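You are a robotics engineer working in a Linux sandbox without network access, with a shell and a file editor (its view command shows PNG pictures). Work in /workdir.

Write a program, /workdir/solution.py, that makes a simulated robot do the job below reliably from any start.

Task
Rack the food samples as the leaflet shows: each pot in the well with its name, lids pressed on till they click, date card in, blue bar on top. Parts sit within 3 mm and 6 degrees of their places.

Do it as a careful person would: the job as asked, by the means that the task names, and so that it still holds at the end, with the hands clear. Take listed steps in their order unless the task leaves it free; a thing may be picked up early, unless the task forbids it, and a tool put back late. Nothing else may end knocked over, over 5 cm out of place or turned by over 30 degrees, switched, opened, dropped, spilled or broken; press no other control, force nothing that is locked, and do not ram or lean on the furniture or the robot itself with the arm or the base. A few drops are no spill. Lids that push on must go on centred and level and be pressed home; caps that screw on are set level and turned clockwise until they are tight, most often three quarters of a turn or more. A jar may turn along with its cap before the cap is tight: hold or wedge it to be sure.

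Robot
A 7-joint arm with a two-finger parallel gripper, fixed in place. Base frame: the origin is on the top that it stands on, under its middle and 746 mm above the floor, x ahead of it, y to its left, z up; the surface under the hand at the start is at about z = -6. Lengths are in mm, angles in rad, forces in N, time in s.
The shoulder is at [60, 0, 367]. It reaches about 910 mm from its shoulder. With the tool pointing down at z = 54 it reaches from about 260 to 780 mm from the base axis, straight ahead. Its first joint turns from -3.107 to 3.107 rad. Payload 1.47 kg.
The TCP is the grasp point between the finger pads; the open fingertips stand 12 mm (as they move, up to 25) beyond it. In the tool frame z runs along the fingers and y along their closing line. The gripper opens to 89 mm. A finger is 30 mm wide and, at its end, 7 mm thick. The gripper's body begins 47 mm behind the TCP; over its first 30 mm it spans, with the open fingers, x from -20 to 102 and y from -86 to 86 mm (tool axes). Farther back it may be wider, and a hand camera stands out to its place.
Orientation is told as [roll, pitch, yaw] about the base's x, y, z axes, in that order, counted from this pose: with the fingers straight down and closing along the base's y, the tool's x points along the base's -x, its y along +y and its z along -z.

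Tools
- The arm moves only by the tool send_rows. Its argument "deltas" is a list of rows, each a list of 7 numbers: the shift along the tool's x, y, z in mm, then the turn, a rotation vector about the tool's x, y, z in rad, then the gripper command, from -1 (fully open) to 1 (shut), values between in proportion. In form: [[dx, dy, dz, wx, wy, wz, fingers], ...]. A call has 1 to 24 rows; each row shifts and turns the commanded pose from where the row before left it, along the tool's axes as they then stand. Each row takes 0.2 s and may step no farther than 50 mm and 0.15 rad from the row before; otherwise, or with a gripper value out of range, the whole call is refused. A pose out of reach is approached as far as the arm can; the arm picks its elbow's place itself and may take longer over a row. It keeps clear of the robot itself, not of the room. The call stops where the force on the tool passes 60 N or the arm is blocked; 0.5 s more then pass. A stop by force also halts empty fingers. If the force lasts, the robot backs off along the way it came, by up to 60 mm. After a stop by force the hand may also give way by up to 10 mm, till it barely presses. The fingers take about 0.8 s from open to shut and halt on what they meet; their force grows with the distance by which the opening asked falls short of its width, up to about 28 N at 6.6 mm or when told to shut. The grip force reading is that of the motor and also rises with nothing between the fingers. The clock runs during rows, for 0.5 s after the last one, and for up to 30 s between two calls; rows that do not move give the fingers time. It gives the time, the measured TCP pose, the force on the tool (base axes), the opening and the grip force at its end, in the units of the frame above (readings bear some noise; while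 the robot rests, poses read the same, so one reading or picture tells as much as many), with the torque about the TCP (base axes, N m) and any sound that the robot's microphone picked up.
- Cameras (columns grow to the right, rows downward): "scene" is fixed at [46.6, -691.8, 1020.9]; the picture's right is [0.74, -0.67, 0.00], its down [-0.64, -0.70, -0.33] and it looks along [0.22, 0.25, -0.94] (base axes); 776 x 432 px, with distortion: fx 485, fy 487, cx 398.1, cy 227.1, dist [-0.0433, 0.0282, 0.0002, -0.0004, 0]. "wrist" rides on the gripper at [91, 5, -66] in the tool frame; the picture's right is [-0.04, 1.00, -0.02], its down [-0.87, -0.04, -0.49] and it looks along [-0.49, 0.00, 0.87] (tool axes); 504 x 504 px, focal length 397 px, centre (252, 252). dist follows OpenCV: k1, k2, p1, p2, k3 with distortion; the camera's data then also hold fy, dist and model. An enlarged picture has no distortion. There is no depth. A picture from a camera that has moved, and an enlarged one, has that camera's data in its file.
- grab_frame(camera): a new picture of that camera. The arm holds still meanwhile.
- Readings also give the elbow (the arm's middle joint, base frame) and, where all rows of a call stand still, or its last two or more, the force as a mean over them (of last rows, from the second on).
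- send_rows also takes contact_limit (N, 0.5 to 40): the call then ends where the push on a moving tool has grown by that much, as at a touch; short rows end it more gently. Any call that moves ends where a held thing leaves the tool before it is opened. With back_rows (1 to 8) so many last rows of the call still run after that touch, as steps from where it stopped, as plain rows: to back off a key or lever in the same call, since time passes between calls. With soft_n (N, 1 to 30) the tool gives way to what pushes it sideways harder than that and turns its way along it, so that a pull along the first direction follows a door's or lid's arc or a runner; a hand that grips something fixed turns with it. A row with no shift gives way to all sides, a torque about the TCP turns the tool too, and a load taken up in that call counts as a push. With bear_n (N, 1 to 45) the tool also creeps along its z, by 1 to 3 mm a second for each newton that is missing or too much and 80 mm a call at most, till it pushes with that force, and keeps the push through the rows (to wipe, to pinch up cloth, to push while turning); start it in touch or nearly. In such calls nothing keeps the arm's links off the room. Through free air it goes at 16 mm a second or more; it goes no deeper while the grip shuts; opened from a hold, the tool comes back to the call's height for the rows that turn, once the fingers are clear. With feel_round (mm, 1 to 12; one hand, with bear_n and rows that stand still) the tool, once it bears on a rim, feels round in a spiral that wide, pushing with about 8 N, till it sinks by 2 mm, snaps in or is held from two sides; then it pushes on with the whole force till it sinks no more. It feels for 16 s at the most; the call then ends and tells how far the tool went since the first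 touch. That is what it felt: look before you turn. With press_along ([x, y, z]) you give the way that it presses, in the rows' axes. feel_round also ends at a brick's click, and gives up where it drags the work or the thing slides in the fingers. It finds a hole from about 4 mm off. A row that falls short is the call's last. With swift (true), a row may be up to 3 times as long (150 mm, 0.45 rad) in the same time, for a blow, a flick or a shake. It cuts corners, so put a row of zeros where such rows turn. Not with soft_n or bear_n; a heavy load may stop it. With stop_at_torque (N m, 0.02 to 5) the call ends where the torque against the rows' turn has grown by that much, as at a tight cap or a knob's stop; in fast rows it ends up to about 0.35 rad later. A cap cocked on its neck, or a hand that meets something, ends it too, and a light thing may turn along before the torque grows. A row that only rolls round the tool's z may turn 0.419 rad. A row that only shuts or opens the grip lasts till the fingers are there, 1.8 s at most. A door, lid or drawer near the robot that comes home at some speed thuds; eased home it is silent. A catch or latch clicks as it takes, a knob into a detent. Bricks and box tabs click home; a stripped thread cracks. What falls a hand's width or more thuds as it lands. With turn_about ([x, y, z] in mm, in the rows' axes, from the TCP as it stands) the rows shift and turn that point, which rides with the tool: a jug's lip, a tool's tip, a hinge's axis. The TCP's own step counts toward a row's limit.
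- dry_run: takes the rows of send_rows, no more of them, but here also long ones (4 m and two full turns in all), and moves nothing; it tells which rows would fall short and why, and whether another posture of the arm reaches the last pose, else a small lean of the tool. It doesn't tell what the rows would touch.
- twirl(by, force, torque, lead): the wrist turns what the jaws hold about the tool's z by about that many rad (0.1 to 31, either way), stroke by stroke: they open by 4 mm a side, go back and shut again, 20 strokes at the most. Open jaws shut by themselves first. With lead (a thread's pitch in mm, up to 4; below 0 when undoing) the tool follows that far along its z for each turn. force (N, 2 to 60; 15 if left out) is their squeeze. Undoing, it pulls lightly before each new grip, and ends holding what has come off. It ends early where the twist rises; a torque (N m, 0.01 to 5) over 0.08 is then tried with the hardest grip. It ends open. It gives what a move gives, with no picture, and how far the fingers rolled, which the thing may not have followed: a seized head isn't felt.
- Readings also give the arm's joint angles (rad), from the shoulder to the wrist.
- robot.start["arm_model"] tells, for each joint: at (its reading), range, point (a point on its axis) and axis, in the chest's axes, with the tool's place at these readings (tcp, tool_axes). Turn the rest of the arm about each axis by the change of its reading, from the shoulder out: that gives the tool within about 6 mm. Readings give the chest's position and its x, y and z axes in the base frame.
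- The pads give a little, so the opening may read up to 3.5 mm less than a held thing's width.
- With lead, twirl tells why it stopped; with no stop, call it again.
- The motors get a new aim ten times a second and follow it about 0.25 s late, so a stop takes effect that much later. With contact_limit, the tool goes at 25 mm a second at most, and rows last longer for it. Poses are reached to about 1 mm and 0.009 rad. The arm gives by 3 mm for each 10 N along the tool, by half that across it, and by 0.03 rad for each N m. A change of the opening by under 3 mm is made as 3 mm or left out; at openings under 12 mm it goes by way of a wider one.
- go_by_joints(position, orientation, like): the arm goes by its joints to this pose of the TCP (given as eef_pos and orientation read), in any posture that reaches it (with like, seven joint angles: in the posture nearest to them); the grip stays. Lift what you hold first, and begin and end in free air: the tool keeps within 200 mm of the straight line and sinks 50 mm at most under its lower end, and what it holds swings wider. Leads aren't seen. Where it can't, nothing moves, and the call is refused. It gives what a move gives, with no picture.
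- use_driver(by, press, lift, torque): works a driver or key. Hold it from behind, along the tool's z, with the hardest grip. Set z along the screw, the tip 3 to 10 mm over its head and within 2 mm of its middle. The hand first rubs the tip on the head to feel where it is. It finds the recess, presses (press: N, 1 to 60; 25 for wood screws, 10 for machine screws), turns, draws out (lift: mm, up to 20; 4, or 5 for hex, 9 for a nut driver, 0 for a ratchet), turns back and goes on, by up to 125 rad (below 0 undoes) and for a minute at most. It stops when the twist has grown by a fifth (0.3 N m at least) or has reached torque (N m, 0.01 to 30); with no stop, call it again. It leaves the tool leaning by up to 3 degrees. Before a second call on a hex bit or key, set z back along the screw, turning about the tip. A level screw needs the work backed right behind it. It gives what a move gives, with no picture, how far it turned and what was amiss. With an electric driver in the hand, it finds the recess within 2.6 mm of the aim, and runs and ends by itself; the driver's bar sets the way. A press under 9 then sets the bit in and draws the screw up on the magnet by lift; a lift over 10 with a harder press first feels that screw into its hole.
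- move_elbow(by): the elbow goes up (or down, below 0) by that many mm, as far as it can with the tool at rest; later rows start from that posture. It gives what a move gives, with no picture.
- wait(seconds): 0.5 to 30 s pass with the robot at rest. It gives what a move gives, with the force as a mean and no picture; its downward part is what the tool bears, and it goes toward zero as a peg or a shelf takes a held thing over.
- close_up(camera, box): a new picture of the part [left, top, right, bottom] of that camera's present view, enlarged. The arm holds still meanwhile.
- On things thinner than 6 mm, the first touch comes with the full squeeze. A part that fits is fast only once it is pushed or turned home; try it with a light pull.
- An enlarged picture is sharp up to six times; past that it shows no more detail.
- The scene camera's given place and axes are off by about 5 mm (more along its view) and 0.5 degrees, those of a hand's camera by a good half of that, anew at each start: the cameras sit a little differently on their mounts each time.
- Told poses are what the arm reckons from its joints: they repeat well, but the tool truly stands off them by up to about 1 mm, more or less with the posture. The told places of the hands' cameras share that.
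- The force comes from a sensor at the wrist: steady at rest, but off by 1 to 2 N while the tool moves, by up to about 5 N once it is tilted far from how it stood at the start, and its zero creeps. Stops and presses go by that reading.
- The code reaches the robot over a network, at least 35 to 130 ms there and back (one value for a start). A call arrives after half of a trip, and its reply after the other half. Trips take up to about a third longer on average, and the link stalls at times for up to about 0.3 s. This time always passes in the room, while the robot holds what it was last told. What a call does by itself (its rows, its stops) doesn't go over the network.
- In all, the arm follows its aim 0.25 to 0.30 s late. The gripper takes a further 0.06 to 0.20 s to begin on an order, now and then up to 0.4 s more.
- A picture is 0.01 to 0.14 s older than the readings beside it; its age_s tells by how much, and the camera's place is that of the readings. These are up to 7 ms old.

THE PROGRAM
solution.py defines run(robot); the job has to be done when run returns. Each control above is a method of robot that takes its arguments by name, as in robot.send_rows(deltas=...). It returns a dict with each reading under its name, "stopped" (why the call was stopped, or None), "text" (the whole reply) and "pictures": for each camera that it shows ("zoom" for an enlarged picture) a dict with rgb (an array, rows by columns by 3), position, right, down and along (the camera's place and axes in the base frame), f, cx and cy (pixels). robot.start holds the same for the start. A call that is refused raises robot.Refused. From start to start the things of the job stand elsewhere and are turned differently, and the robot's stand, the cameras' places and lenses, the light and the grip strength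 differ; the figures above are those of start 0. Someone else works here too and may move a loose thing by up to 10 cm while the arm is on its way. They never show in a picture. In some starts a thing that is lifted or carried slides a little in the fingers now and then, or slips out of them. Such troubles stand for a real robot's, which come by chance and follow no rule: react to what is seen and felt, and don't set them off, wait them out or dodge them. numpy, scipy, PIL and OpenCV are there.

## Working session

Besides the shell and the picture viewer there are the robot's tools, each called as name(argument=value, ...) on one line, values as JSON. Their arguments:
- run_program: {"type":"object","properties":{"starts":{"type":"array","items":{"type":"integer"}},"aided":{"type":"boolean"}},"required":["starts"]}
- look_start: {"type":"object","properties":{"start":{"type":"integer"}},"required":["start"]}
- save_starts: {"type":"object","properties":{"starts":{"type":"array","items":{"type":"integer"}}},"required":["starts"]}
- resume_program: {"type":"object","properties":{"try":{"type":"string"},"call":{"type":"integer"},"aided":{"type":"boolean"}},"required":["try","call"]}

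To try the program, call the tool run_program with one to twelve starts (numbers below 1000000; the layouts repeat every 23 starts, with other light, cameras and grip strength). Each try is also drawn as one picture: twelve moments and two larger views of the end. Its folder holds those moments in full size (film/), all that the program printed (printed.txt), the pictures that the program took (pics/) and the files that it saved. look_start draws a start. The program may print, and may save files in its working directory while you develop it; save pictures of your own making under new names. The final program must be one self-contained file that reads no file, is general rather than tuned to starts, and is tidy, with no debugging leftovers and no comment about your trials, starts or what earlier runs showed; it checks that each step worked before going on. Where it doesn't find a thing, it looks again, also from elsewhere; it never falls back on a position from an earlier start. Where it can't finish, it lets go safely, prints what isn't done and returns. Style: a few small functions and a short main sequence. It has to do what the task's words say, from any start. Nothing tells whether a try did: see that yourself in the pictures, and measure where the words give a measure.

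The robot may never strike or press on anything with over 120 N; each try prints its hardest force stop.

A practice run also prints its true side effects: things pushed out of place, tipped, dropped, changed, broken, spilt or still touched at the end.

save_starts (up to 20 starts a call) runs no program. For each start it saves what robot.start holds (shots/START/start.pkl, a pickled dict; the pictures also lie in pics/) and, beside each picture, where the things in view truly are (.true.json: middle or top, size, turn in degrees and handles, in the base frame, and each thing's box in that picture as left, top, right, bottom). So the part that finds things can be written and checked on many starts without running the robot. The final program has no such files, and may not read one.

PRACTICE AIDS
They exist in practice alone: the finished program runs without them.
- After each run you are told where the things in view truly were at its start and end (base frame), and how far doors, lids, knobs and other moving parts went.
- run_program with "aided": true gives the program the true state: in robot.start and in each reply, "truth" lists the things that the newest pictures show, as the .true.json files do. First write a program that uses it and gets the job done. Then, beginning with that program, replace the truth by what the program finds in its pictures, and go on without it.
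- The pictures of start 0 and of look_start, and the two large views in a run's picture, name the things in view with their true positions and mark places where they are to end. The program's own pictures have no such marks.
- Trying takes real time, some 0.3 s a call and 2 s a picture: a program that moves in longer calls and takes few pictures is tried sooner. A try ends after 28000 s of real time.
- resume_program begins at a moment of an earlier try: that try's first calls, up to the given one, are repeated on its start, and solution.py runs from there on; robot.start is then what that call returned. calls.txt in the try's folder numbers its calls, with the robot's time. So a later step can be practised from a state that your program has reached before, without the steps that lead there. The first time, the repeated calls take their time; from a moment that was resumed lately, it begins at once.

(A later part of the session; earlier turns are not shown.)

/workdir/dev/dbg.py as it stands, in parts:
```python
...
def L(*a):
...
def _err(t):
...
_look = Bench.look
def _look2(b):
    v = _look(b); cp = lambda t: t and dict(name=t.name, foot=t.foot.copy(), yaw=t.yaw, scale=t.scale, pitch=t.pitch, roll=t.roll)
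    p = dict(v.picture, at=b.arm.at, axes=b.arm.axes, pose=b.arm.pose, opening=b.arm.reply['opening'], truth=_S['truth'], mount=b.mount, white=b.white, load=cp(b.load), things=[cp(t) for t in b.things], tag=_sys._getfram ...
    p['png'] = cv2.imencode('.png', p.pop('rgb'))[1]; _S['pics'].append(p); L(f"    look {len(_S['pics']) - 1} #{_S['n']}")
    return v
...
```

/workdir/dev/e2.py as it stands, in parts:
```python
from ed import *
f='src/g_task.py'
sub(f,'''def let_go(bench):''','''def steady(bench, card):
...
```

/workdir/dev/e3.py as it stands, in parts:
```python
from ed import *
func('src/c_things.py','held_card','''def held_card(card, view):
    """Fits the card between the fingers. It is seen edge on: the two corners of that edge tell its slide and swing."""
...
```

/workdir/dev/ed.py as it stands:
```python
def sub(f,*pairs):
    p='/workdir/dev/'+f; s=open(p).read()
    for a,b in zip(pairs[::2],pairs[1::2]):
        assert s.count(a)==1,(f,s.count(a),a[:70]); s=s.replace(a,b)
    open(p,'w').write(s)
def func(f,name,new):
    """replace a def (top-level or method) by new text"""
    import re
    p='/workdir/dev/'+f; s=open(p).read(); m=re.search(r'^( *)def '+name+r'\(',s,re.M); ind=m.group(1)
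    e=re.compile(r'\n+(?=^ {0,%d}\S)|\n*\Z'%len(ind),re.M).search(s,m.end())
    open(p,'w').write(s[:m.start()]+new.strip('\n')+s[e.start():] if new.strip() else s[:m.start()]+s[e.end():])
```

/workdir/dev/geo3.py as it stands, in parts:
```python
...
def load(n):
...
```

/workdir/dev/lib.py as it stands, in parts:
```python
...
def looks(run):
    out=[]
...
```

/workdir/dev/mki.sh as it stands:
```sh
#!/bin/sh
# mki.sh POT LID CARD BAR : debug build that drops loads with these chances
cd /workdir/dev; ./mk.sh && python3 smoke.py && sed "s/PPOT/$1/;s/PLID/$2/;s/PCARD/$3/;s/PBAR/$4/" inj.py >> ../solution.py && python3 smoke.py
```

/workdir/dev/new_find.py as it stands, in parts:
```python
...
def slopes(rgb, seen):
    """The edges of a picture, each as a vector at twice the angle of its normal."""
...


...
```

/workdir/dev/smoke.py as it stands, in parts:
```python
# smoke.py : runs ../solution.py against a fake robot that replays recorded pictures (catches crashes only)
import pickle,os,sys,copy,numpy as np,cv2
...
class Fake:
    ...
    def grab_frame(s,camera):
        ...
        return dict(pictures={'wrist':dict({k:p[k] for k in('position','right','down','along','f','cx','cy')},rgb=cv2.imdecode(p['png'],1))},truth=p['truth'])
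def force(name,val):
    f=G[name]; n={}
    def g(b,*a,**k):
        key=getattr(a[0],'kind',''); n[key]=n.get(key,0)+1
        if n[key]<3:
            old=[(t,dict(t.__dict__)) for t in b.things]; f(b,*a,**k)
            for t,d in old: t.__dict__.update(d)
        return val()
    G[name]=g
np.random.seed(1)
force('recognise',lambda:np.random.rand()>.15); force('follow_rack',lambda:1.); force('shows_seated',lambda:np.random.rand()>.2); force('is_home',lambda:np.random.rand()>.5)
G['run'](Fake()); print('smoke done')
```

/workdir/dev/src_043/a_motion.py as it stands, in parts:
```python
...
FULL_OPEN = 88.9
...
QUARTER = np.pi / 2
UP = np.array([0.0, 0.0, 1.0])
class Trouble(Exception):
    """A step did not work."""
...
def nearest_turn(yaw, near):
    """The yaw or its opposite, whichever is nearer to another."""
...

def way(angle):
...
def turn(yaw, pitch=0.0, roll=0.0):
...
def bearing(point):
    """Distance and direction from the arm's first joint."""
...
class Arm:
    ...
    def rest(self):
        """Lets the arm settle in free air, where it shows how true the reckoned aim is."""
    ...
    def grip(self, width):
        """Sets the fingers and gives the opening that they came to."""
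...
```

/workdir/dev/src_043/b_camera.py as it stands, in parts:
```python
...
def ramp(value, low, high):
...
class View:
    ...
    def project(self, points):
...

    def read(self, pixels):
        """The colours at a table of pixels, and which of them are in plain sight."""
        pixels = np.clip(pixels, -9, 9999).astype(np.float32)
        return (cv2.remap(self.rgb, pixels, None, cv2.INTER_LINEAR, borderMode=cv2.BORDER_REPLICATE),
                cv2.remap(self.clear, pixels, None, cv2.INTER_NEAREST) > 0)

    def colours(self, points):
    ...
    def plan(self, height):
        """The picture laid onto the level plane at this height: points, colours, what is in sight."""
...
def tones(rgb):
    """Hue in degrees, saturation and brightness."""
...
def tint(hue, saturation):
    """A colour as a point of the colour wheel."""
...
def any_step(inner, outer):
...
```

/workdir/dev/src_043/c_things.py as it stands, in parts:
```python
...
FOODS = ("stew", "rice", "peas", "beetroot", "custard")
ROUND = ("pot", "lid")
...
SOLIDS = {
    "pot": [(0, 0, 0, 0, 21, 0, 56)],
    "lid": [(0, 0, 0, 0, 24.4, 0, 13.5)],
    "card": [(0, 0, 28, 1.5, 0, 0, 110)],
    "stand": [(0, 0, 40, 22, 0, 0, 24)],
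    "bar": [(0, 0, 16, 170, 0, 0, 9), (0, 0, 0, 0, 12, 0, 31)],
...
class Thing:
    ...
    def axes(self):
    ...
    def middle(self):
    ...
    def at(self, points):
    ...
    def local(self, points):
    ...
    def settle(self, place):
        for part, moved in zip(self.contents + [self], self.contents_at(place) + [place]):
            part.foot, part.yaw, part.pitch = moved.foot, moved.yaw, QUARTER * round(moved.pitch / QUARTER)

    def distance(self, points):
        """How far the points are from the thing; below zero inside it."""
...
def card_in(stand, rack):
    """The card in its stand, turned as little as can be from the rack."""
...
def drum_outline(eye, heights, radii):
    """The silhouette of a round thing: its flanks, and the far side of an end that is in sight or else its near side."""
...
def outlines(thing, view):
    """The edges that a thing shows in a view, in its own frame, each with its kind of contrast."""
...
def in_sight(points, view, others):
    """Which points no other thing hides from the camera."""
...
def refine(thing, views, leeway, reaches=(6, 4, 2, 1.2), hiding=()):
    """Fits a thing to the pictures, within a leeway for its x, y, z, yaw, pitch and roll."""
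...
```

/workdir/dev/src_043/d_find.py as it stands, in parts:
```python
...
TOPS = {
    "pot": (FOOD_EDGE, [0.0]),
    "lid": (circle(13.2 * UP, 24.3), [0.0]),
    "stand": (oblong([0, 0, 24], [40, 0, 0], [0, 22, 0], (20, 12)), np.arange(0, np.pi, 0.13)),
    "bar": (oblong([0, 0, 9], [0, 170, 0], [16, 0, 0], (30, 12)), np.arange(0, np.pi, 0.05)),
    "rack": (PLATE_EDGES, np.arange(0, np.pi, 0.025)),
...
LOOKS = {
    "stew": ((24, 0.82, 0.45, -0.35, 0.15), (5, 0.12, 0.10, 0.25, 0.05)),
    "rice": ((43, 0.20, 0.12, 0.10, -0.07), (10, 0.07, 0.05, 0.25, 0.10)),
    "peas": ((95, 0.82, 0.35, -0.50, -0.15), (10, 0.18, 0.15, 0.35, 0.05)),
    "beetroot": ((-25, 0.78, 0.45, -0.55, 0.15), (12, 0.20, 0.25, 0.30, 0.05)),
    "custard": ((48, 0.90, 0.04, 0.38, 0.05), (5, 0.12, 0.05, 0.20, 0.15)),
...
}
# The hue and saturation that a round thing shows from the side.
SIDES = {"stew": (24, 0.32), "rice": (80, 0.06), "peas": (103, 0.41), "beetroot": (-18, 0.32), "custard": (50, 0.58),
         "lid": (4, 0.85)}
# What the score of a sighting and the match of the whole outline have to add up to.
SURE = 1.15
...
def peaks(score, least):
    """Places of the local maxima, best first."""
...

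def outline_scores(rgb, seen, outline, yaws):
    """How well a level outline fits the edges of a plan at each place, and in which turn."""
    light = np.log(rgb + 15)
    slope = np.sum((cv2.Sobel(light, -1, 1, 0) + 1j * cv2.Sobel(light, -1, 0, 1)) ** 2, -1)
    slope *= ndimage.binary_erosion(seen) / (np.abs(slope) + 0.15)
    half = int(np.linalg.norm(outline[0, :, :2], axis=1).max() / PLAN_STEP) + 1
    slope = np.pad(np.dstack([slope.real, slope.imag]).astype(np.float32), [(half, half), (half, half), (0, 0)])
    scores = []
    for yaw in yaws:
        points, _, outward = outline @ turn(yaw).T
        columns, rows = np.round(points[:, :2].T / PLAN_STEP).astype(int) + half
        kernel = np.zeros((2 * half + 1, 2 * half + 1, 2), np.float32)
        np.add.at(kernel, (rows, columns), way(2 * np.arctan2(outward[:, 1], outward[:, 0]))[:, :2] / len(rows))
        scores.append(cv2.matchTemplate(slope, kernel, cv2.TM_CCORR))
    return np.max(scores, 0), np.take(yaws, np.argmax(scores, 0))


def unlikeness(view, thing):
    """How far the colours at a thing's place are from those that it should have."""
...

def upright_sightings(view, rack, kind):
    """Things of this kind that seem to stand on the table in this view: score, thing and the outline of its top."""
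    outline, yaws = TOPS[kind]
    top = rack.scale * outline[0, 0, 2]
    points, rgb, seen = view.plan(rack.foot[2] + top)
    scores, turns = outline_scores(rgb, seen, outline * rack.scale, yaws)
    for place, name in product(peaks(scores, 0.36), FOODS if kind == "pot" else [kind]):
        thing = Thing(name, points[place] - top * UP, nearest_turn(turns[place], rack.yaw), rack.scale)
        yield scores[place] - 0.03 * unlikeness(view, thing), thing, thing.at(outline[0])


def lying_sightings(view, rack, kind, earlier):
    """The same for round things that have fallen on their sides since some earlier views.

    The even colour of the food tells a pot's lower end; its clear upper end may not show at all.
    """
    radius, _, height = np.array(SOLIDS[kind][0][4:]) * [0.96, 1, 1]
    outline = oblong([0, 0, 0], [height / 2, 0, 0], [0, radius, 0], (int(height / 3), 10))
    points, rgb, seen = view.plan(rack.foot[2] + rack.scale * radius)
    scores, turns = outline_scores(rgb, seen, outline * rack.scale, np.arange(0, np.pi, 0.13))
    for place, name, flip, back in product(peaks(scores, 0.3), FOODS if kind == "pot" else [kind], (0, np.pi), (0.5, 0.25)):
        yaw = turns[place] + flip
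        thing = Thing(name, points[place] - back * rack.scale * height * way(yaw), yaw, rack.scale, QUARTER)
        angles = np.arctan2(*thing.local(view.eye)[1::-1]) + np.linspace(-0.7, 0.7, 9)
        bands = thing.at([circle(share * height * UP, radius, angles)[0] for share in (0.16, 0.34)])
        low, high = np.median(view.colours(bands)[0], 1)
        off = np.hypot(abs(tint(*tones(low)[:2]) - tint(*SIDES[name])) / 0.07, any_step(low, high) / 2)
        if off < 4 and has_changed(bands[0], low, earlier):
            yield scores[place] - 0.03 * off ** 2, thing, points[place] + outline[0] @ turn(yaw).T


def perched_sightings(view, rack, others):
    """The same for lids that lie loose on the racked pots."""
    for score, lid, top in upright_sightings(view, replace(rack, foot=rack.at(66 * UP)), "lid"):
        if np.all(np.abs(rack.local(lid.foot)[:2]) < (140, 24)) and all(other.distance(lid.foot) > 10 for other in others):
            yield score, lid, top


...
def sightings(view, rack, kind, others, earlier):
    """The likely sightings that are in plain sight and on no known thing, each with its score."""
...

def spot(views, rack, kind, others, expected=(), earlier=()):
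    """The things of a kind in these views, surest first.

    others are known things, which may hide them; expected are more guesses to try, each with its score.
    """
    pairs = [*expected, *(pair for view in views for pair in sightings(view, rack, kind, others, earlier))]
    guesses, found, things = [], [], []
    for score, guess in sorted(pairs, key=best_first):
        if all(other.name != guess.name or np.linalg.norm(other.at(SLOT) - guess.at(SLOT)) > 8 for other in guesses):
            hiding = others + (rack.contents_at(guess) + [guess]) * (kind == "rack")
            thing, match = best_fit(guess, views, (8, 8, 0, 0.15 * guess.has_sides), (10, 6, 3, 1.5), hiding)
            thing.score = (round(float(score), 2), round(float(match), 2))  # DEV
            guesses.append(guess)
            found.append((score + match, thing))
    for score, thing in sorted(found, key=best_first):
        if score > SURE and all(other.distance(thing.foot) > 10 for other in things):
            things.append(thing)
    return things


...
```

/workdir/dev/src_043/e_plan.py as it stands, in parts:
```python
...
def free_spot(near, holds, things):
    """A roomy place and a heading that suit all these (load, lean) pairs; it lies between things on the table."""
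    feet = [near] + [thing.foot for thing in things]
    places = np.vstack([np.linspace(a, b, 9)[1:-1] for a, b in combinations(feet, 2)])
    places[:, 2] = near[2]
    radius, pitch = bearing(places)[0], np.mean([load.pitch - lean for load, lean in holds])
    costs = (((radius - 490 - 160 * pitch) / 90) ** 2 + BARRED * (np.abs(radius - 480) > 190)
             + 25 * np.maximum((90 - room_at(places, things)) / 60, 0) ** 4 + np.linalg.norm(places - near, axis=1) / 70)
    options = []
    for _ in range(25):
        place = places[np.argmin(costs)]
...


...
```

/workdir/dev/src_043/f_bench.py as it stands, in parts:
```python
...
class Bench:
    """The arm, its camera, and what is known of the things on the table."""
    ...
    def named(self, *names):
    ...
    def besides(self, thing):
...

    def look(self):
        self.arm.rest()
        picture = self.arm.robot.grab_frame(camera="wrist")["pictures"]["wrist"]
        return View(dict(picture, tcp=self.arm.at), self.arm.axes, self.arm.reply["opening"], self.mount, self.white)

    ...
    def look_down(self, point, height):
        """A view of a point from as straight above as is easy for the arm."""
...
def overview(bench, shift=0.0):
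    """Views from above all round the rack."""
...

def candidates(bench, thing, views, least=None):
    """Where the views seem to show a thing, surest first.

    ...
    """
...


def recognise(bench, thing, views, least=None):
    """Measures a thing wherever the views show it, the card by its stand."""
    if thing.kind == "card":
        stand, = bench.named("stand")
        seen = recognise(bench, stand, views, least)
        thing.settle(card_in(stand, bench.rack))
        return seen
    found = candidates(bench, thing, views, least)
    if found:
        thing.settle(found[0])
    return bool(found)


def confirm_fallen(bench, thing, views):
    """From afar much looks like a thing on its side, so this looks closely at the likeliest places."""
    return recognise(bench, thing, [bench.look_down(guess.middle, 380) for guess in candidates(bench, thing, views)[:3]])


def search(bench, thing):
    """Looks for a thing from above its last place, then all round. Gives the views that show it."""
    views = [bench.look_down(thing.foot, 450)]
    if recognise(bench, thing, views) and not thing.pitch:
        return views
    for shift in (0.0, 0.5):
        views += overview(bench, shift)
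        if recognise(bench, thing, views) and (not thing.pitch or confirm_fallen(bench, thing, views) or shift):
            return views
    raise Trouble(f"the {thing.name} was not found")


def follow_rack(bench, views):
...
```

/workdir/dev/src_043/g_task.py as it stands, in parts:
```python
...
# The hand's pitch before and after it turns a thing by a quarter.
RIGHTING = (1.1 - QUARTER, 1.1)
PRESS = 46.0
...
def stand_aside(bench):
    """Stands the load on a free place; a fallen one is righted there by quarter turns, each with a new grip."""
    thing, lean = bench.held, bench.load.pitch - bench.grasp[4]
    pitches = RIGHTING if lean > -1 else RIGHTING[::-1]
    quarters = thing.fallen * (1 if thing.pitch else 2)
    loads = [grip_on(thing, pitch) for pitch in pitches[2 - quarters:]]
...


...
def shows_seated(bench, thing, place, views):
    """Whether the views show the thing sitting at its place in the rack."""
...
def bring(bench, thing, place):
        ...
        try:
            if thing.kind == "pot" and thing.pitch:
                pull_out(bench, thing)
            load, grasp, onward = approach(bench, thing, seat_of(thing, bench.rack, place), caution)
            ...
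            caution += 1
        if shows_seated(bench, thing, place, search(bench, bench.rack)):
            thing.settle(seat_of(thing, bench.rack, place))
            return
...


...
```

```bash
cd /workdir/dev; python3 - <<'E'
from ed import *
sub('src/b_camera.py','''    def read(self, pixels):''','''    def magnification(self, point):
        return self.picture["f"] / np.linalg.norm(point - self.eye)

    def ground(self, height):
        """The point of the level plane at this height that each pixel looks at."""
        rows, columns = np.indices(self.clear.shape) + 0.5
        rays = np.dstack([columns - self.picture["cx"], rows - self.picture["cy"], 0 * rows + self.picture["f"]]) @ self.axes.T
        return self.eye + rays * (height - self.eye[2]) / np.minimum(rays[..., 2:], -1)

    def sample(self, image, points):
        """The values of a map over the picture where it shows these points."""
        return ndimage.map_coordinates(np.float32(image), np.moveaxis(self.project(points), -1, 0)[::-1], order=1)

    def read(self, pixels):''')
for f in ('lying_sightings','perched_sightings','has_changed','upright_sightings'): func('src/d_find.py',f,'')
func('src/d_find.py','sightings','''def sightings(view, rack, kind, others):
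    """Things of this kind that seem to stand on the table, in plain sight and on no known thing, each with its score."""
    outline, yaws = TOPS[kind]
    height = rack.scale * outline[0, 0, 2]
    points, rgb, seen = view.plan(rack.foot[2] + height)
    scores, turns = outline_scores(rgb, seen, outline * rack.scale, yaws)
    for place, name in product(peaks(scores, 0.36), FOODS if kind == "pot" else [kind]):
        thing = Thing(name, points[place] - height * UP, nearest_turn(turns[place], rack.yaw), rack.scale)
        score, top = scores[place] - 0.03 * unlikeness(view, thing), thing.at(outline[0])
        if (score > 0.28 and view.colours(top)[1].mean() > (0.7 if kind in ("bar", "rack") else 0.5)
                and all(other.distance(np.linspace(top.mean(0), view.eye, 80)).min() > 4 for other in others)):
            yield score, thing
''')
sub('src/d_find.py','expected=(), earlier=()','expected=()','sightings(view, rack, kind, others, earlier))','sightings(view, rack, kind, others))',
'''    light = np.log(rgb + 15)
    slope = np.sum((cv2.Sobel(light, -1, 1, 0) + 1j * cv2.Sobel(light, -1, 0, 1)) ** 2, -1)
''','''    slope = slopes(rgb)
''','''def outline_scores(''','''def slopes(rgb):
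    """The edges of a picture, as complex numbers at twice the angle of their normals."""
    light = np.log(rgb + 15)
    return np.sum((cv2.Sobel(light, -1, 1, 0) + 1j * cv2.Sobel(light, -1, 0, 1)) ** 2, -1)


def outline_scores(''',
'''# The hue and saturation that a round thing shows from the side.
SIDES = {"stew": (24, 0.32), "rice": (80, 0.06), "peas": (103, 0.41), "beetroot": (-18, 0.32), "custard": (50, 0.58),
         "lid": (4, 0.85)}
''','')
import re
s=open('src/d_find.py').read(); open('src/d_find.py','w').write(re.sub(r'\n{4,}','\n\n\n',s))
open('src/d_lost.py','w').write('''

# ---------------------------------------------------------------- finding a pot or lid that has fallen

# The ways in which it may have come to rest: yaw and pitch.
LEANS = [(yaw, pitch) for pitch in np.linspace(0, QUARTER, 7)
         for yaw in np.linspace(0, 2 * np.pi, 1 + int(31 * np.sin(pitch)), endpoint=False)]
# The hue and saturation that it shows from the side, and the heights and radii of the part that does.
SIDES = {"stew": (24, 0.32), "rice": (80, 0.06), "peas": (103, 0.41), "beetroot": (-18, 0.32), "custard": (50, 0.58),
         "lid": (4, 0.8)}
COLOURED = {"pot": ((1, 24), (19.6, 19.6)), "lid": ((0, 13.2), (24, 24))}
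WE, WK, WF, WO, WKO, BLUR, FLOOR = 1.0, 0.2, 0.15, 0.5, 0.2, 1.1, 0.03


def clues(view, earlier, thing, table):
    """Maps of what is new in a picture since the nearest earlier view: edges (two maps), the thing's colour, any colour."""
    before, size = min(earlier, key=lambda other: np.linalg.norm(other.eye - view.eye)), view.magnification(thing.foot)
    old, known = before.colours(view.ground(table))
    now, old = (cv2.GaussianBlur(rgb, (0, 0), 1.6 * size) for rgb in (view.rgb, old))
    changed = view.clear * np.maximum(ramp(any_step(now, old * np.median((now + 1) / (old + 1), (0, 1))), 1.5, 3.5), ~known)
    around = cv2.medianBlur(cv2.convertScaleAbs(now), min(int(140 * size), 250) | 1).astype(float)
    shades = np.linspace(tint(*SIDES[thing.name]), tint(*LOOKS[thing.name][0][:2]), 6)
    alike = ramp(np.abs(tint(*tones(now)[:2])[..., None] - shades).min(-1), 0.2, 0.05)
    slope = slopes(view.rgb) + 1e-6
    slope *= ramp(np.abs(slope) / (cv2.GaussianBlur(np.abs(slope), (0, 0), 4 * size) + FLOOR), 0.4, 1.4) / np.abs(slope)
    maps = np.dstack([slope.real, slope.imag, alike, ramp(any_step(now, around), 1.5, 3.5)]) * changed[..., None]
    return cv2.GaussianBlur(np.float32(maps), (0, 0), BLUR * size)


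def stencil(view, thing):
    """The clues that a thing would leave round the pixel of its middle."""
    points, along, _ = thing.outline(*(shape for shape, _ in outlines(thing, view)))
    rim, ahead, patch = (view.project(part) - view.project(thing.middle) for part in (
        points, points + along, thing.at(drum_outline(thing.local(view.eye), *COLOURED[thing.kind])[0])))
    marks = [(rim, WE * way(-2 * np.arctan2(*(ahead - rim).T)) @ np.eye(3, 4))]
    for pixels, weights, outside in ((patch, [0, 0, WK, 0], -WKO), (rim, [0, 0, 0, WF], -WO)):
        marks += [(pixels + grown * (pixels - pixels.mean(0)), share * np.array(weights))
                  for grown, share in ((-0.7, 0.2), (-0.4, 0.3), (-0.15, 0.5), (0.25, outside))]
    half = int(np.abs(rim).max() * 1.6)
    kernel = np.zeros((2 * half + 1, 2 * half + 1, 4), np.float32)
    for pixels, weights in marks:
        np.add.at(kernel, tuple(np.round(pixels + half).astype(int).T[::-1]), weights / len(pixels))
    return kernel


def likeliest_pose(maps, thing, near, table, others):
    """Tries a thing in all leans and at all free places near a point. Gives the best score and the thing so placed."""
    radius, _, height = thing.scale * np.array(SOLIDS[thing.kind][0][4:])
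    views = [view for view in maps if view.colours(near[None])[1] and in_sight(near[None] + 15 * UP, view, others)]
    middles = [*near[:2], table] + np.mgrid[-40:41:2, -40:41:2, 5:88:3].reshape(3, -1).T
    middles = middles[np.all([other.distance(middles) > (10 if other.kind == thing.kind else 3) for other in others], 0)]
    if not views or not len(middles):
        return 0.0, thing
    pixels = {view: view.project(middles).round().astype(int) for view in views}
    guesses = []
    for yaw, pitch in LEANS:
        guess = Thing(thing.name, near - height / 2 * turn(yaw, pitch)[:, 2], yaw, thing.scale, pitch)
        lowest = middles[:, 2] - table - radius * np.sin(pitch) - height / 2 * np.cos(pitch)
        scores = -0.03 * ramp(lowest, 2, 10) - 0.03 * np.sin(2 * pitch) - (lowest < -5)
        for view in views:
            kernel, corner = stencil(view, guess), pixels[view].min(0)
            part = cv2.warpAffine(maps[view], np.c_[np.eye(2), len(kernel) // 2 - corner], np.ptp(pixels[view], 0) + len(kernel))
            scores += cv2.matchTemplate(part, kernel, cv2.TM_CCORR).T[tuple((pixels[view] - corner).T)] / (len(views) + 0.5)
        guesses.append((scores.max(), replace(guess, foot=guess.foot + middles[np.argmax(scores)] - near)))
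    fits = [(score, *refine(guess, views, (3, 3, 3, 0.15, 0.15, 0), (3, 2, 1.5), others))
            for score, guess in sorted(guesses, key=best_first)[:4]]
    return min(((score + 0.3 * match, found) for score, found, match in fits), key=best_first)


def spot_fallen(maps, thing, table, others):
    """Where the clues seem to show a thing, surest first: its outline is tried round the new patches of its colour."""
    points = np.moveaxis(np.mgrid[-600:601:5.0, -600:601:5.0, 8:90:12.0], 0, -1) + [*thing.foot[:2], table]
    total, count = np.sum([[view.sample(image, points) for image in (cv2.blur(clue[..., 2], (17, 17)), view.clear)]
                           for view, clue in maps.items()], 0)
    shares = total / (count + 0.5)
    patches = [points[place][np.argmax(shares[place])] for place in peaks(shares.max(2), 0.15)]
    patches = [patch for patch in patches if all(other.distance(patch) > 8 for other in others if other.kind == thing.kind)]
    return sorted((likeliest_pose(maps, thing, patch, table, others) for patch in patches[:6]), key=best_first)
''')
sub('src/c_things.py','''moved.foot, moved.yaw, QUARTER * round(moved.pitch / QUARTER)''','''moved.foot, moved.yaw, moved.pitch * (abs(moved.pitch) > 0.2)''')
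sub('src/f_bench.py','''    def look(self):
        self.arm.rest()
        picture = self.arm.robot.grab_frame(camera="wrist")["pictures"]["wrist"]
''','''    def look(self, box=None):
        self.arm.rest()
        if box is None:
            picture = self.arm.robot.grab_frame(camera="wrist")["pictures"]["wrist"]
        else:
            picture = self.arm.robot.close_up(camera="wrist", box=box)["pictures"]["zoom"]
''')
func('src/f_bench.py','candidates','')
func('src/f_bench.py','recognise','''def recognise(bench, thing, views, least=None):
    """Measures a thing wherever the views show it standing, the card by its stand.

    With a least match, it is also tried as it was last seen.
    """
    if thing.kind == "card":
        stand, = bench.named("stand")
        seen = recognise(bench, stand, views, least)
        thing.settle(card_in(stand, bench.rack))
        return seen
    fixed = [other for other in bench.besides(thing) if other.kind in ("robot", "rack", "leaflet", thing.kind)]
    for found in spot(views, bench.rack, thing.kind, fixed, [(SURE - least, thing)] if least else []):
        if found.name == thing.name:
            thing.settle(found)
            return True
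    return False
''')
func('src/f_bench.py','confirm_fallen','''def close_ups(bench, point):
    """Enlarged views of a point from four sides."""
    for offset in ([-50, -190, 0], [-200, 0, 0], [-50, 190, 0], [100, 0, 0]):
        view = bench.look_down(point + turn(bearing(point)[1]) @ offset, 450)
        corner = np.clip(view.project(point).astype(int) - 126, 0, 252)
        yield bench.look(np.r_[corner, corner + 252].tolist())


def recognise_fallen(bench, thing, views):
    """Measures a pot or lid however it lies, by a close look at the likeliest places in the views."""
    others, table = bench.besides(thing), bench.rack.foot[2]

    def mapped(some):
        return {view: clues(view, bench.earlier, thing, table) for view in some}

    for _, guess in spot_fallen(mapped(views), thing, table, others)[:3]:
        score, found = likeliest_pose(mapped(close_ups(bench, guess.middle)), thing, guess.middle, table, others)
        L("!! fallen", thing.name, round(_, 2), _err(guess), round(score, 2), _err(found))  # DEV
        if score > 0.5:
            thing.settle(found)
            return True
    return False
''')
func('src/f_bench.py','search','''def search(bench, thing):
    """Looks for a thing from above its last place, then all round. Gives the views that show it."""
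    views = [bench.look_down(thing.foot, 450)]
    if recognise(bench, thing, views):
        return views
    bench.arm.grip(FULL_OPEN)
    for shift in (0.0, 0.5):
        views += overview(bench, shift)
        if recognise(bench, thing, views) or thing.kind in ROUND and recognise_fallen(bench, thing, views[1:]):
            return views
    raise Trouble(f"the {thing.name} was not found")
''')
s=open('src/f_bench.py').read(); open('src/f_bench.py','w').write(re.sub(r'\n{4,}','\n\n\n',s))
sub('src/e_plan.py','radius - 490 - 160','radius - 470 - 160')
sub('src/g_task.py','RIGHTING = (1.1 - QUARTER, 1.1)','RIGHTING = (0.85 - QUARTER, 0.85)',
'''    thing, lean = bench.held, bench.load.pitch - bench.grasp[4]
''','''    thing = bench.held
    lean = QUARTER * np.sign(bench.load.pitch) * (thing.pitch != 0 and not -0.7 < bench.load.pitch < 0.75)
''','quarters = thing.fallen * (1 if thing.pitch else 2)','quarters = int(lean != 0) if thing.pitch else 2 * thing.fallen')
sub('dbg.py','''def _look2(b):
    v = _look(b);''','''def _look2(b, box=None):
    v = _look(b, box);''')
sub('smoke.py','''def force(name,val):''','''    def close_up(s,camera,box): return dict(pictures={'zoom':s.grab_frame(camera)['pictures']['wrist']})
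def force(name,val):''',"force('follow_rack'","force('recognise_fallen',lambda:True); force('follow_rack'")
E
grep -n -E 'seated (stew|peas)' ../runs/044_start176/log.txt ../runs/044_start168/log.txt | cut -c9-; for f in ../runs/0[34]*/log.txt; do awk '/^search rack/{s=1} /^(release|bring)/{s=0} /-> seated (stew|rice|peas|beet|cust)/{if(s&&$NF<30)print FILENAME,$0}' $f; done | cut -c9- | sed 's/.log.txt//' | head -20
```

```text
044_start176/log.txt:279:shows_seated stew
044_start176/log.txt:282:  -> seated stew [0.4 -1.6] 0.85 10
044_start176/log.txt:443:shows_seated peas
044_start176/log.txt:446:  -> seated peas [-2.1 0.3] 0.75 40
044_start168/log.txt:140:shows_seated stew
044_start168/log.txt:143:  -> seated stew [-0.8 -0.8] 0.8 30
044_start176   -> seated stew [0.4 -1.6] 0.85 10
```

```bash
cd /workdir/dev; python3 - <<'E'
from ed import *
sub('src/g_task.py','''if thing.kind == "pot" and thing.pitch:
                pull''','''if thing.kind == "pot" and thing.pitch > 1.3:
                pull''',
'''        if shows_seated(bench, thing, place, search(bench, bench.rack)):
''','''        views = search(bench, bench.rack)
        if thing.kind != "pot" and shows_seated(bench, thing, place, views):  # from afar a wedged pot looks seated
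''')
E
./mki.sh 0.9 0.6 0 0
cat > t63.py <<'E'
import lib
from lib import *
lib.L=print; lib._err=lambda t:t.middle.round()
V=looks('044_start176'); E=[v for v in V if v.rack][:6]; W=V[27:34]
b=Bench.__new__(Bench); b.things=W[0].things; b.rack=W[0].rack; b.earlier=E; t,=b.named('peas'); b.look_down=lambda *a:W[0]; it=iter(W*3); b.look=lambda box:(print(box),next(it))[1]
t0=time.time(); print(recognise_fallen(b,t,W[1:]),t.middle,t.pitch,time.time()-t0)
E
python3 t63.py
```

```text
1692 ../solution.py
Stopped: the rice is not in its place. Not done: pots, lids, date card, bar.
smoke done
Stopped: the rice is not in its place. Not done: pots, lids, date card, bar.
smoke done
[118, 121, 370, 373]
[118, 121, 370, 373]
[118, 121, 370, 373]
[118, 121, 370, 373]
!! fallen peas 0.53 [519. 285.  43.] 0.58 [519. 285.  43.]
True [518.85 285.06  43.34] 0.8131873094620777 6.4501190185546875
```

```bash
cd /workdir/dev && cat mk.sh mki.sh && wc -l src/*.py && cat inj.py && ls /workdir /workdir/runs 2>/dev/null | tail -30
```

```text
#!/bin/sh
# mk.sh [final] : builds solution.py (with the debug wrapper unless "final")
cd /workdir/dev
if [ "$1" = final ]; then cat src/*.py | grep -v '# DEV$' > ../solution.py; else cat src/*.py dbg.py > ../solution.py; fi
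python3 -m py_compile ../solution.py && wc -l ../solution.py
#!/bin/sh
# mki.sh POT LID CARD BAR : debug build that drops loads with these chances
cd /workdir/dev; ./mk.sh && python3 smoke.py && sed "s/PPOT/$1/;s/PLID/$2/;s/PCARD/$3/;s/PBAR/$4/" inj.py >> ../solution.py && python3 smoke.py
  208 src/a_motion.py
  168 src/b_camera.py
  220 src/c_things.py
  183 src/d_find.py
   78 src/d_lost.py
  230 src/e_plan.py
  187 src/f_bench.py
  341 src/g_task.py
 1615 total


# ======== DEV ONLY: lets loads fall at random moments of a carry, to practise the recovery
_P = dict(pot=PPOT, lid=PLID, card=PCARD, bar=PBAR); _rng = None; _done = set()
_move = Arm.move
def _move2(arm, poses, pace=40.0):
    global _rng
    fr = _sys._getframe(1); b = fr.f_locals.get('self')
    if _rng is None: _rng = np.random.default_rng(int(arm.robot.start['pictures']['wrist']['rgb'].sum()))
    if fr.f_code.co_name == 'go' and b.held and id(b.held) not in _done and _rng.random() < _P[b.held.kind]:
        _done.add(id(b.held))
        rows, aims = arm.rows_to(poses, pace); k = int(_rng.integers(len(rows)))
        rows = (rows + [arm.row()] * 3)[:k + 3]
        for r in rows[k:]: r[6] = max(-1.0, r[6] - 2 * 14 / FULL_OPEN)
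        L('!! INJECT', b.held.name, k, 'of', len(aims))
        for f in range(0, len(rows), 24): arm.note(arm.robot.send_rows(deltas=rows[f:f + 24]), resync=True)
        arm.stay(); arm.note(arm.reply, resync=True)
        raise Trouble('injected drop')
    return _move(arm, poses, pace)
Arm.move = _move2
_bring = bring
def bring(bench, thing, place):
    try: _bring(bench, thing, place); L('!! BROUGHT', thing.name, id(thing) in _done)
    except Trouble as e: L('!! GAVE UP', thing.name, e); raise
041_start147
041_start148
041_start151
041_start152
041_start154
041_start159
041_start179
042_start139
042_start147
042_start160
042_start161
042_start162
042_start163
042_start164
042_start167
042_start175
042_start180
042_start181
042_start182
043_start182
044_start165
044_start166
044_start168
044_start169
044_start170
044_start171
044_start172
044_start173
044_start174
044_start176
```

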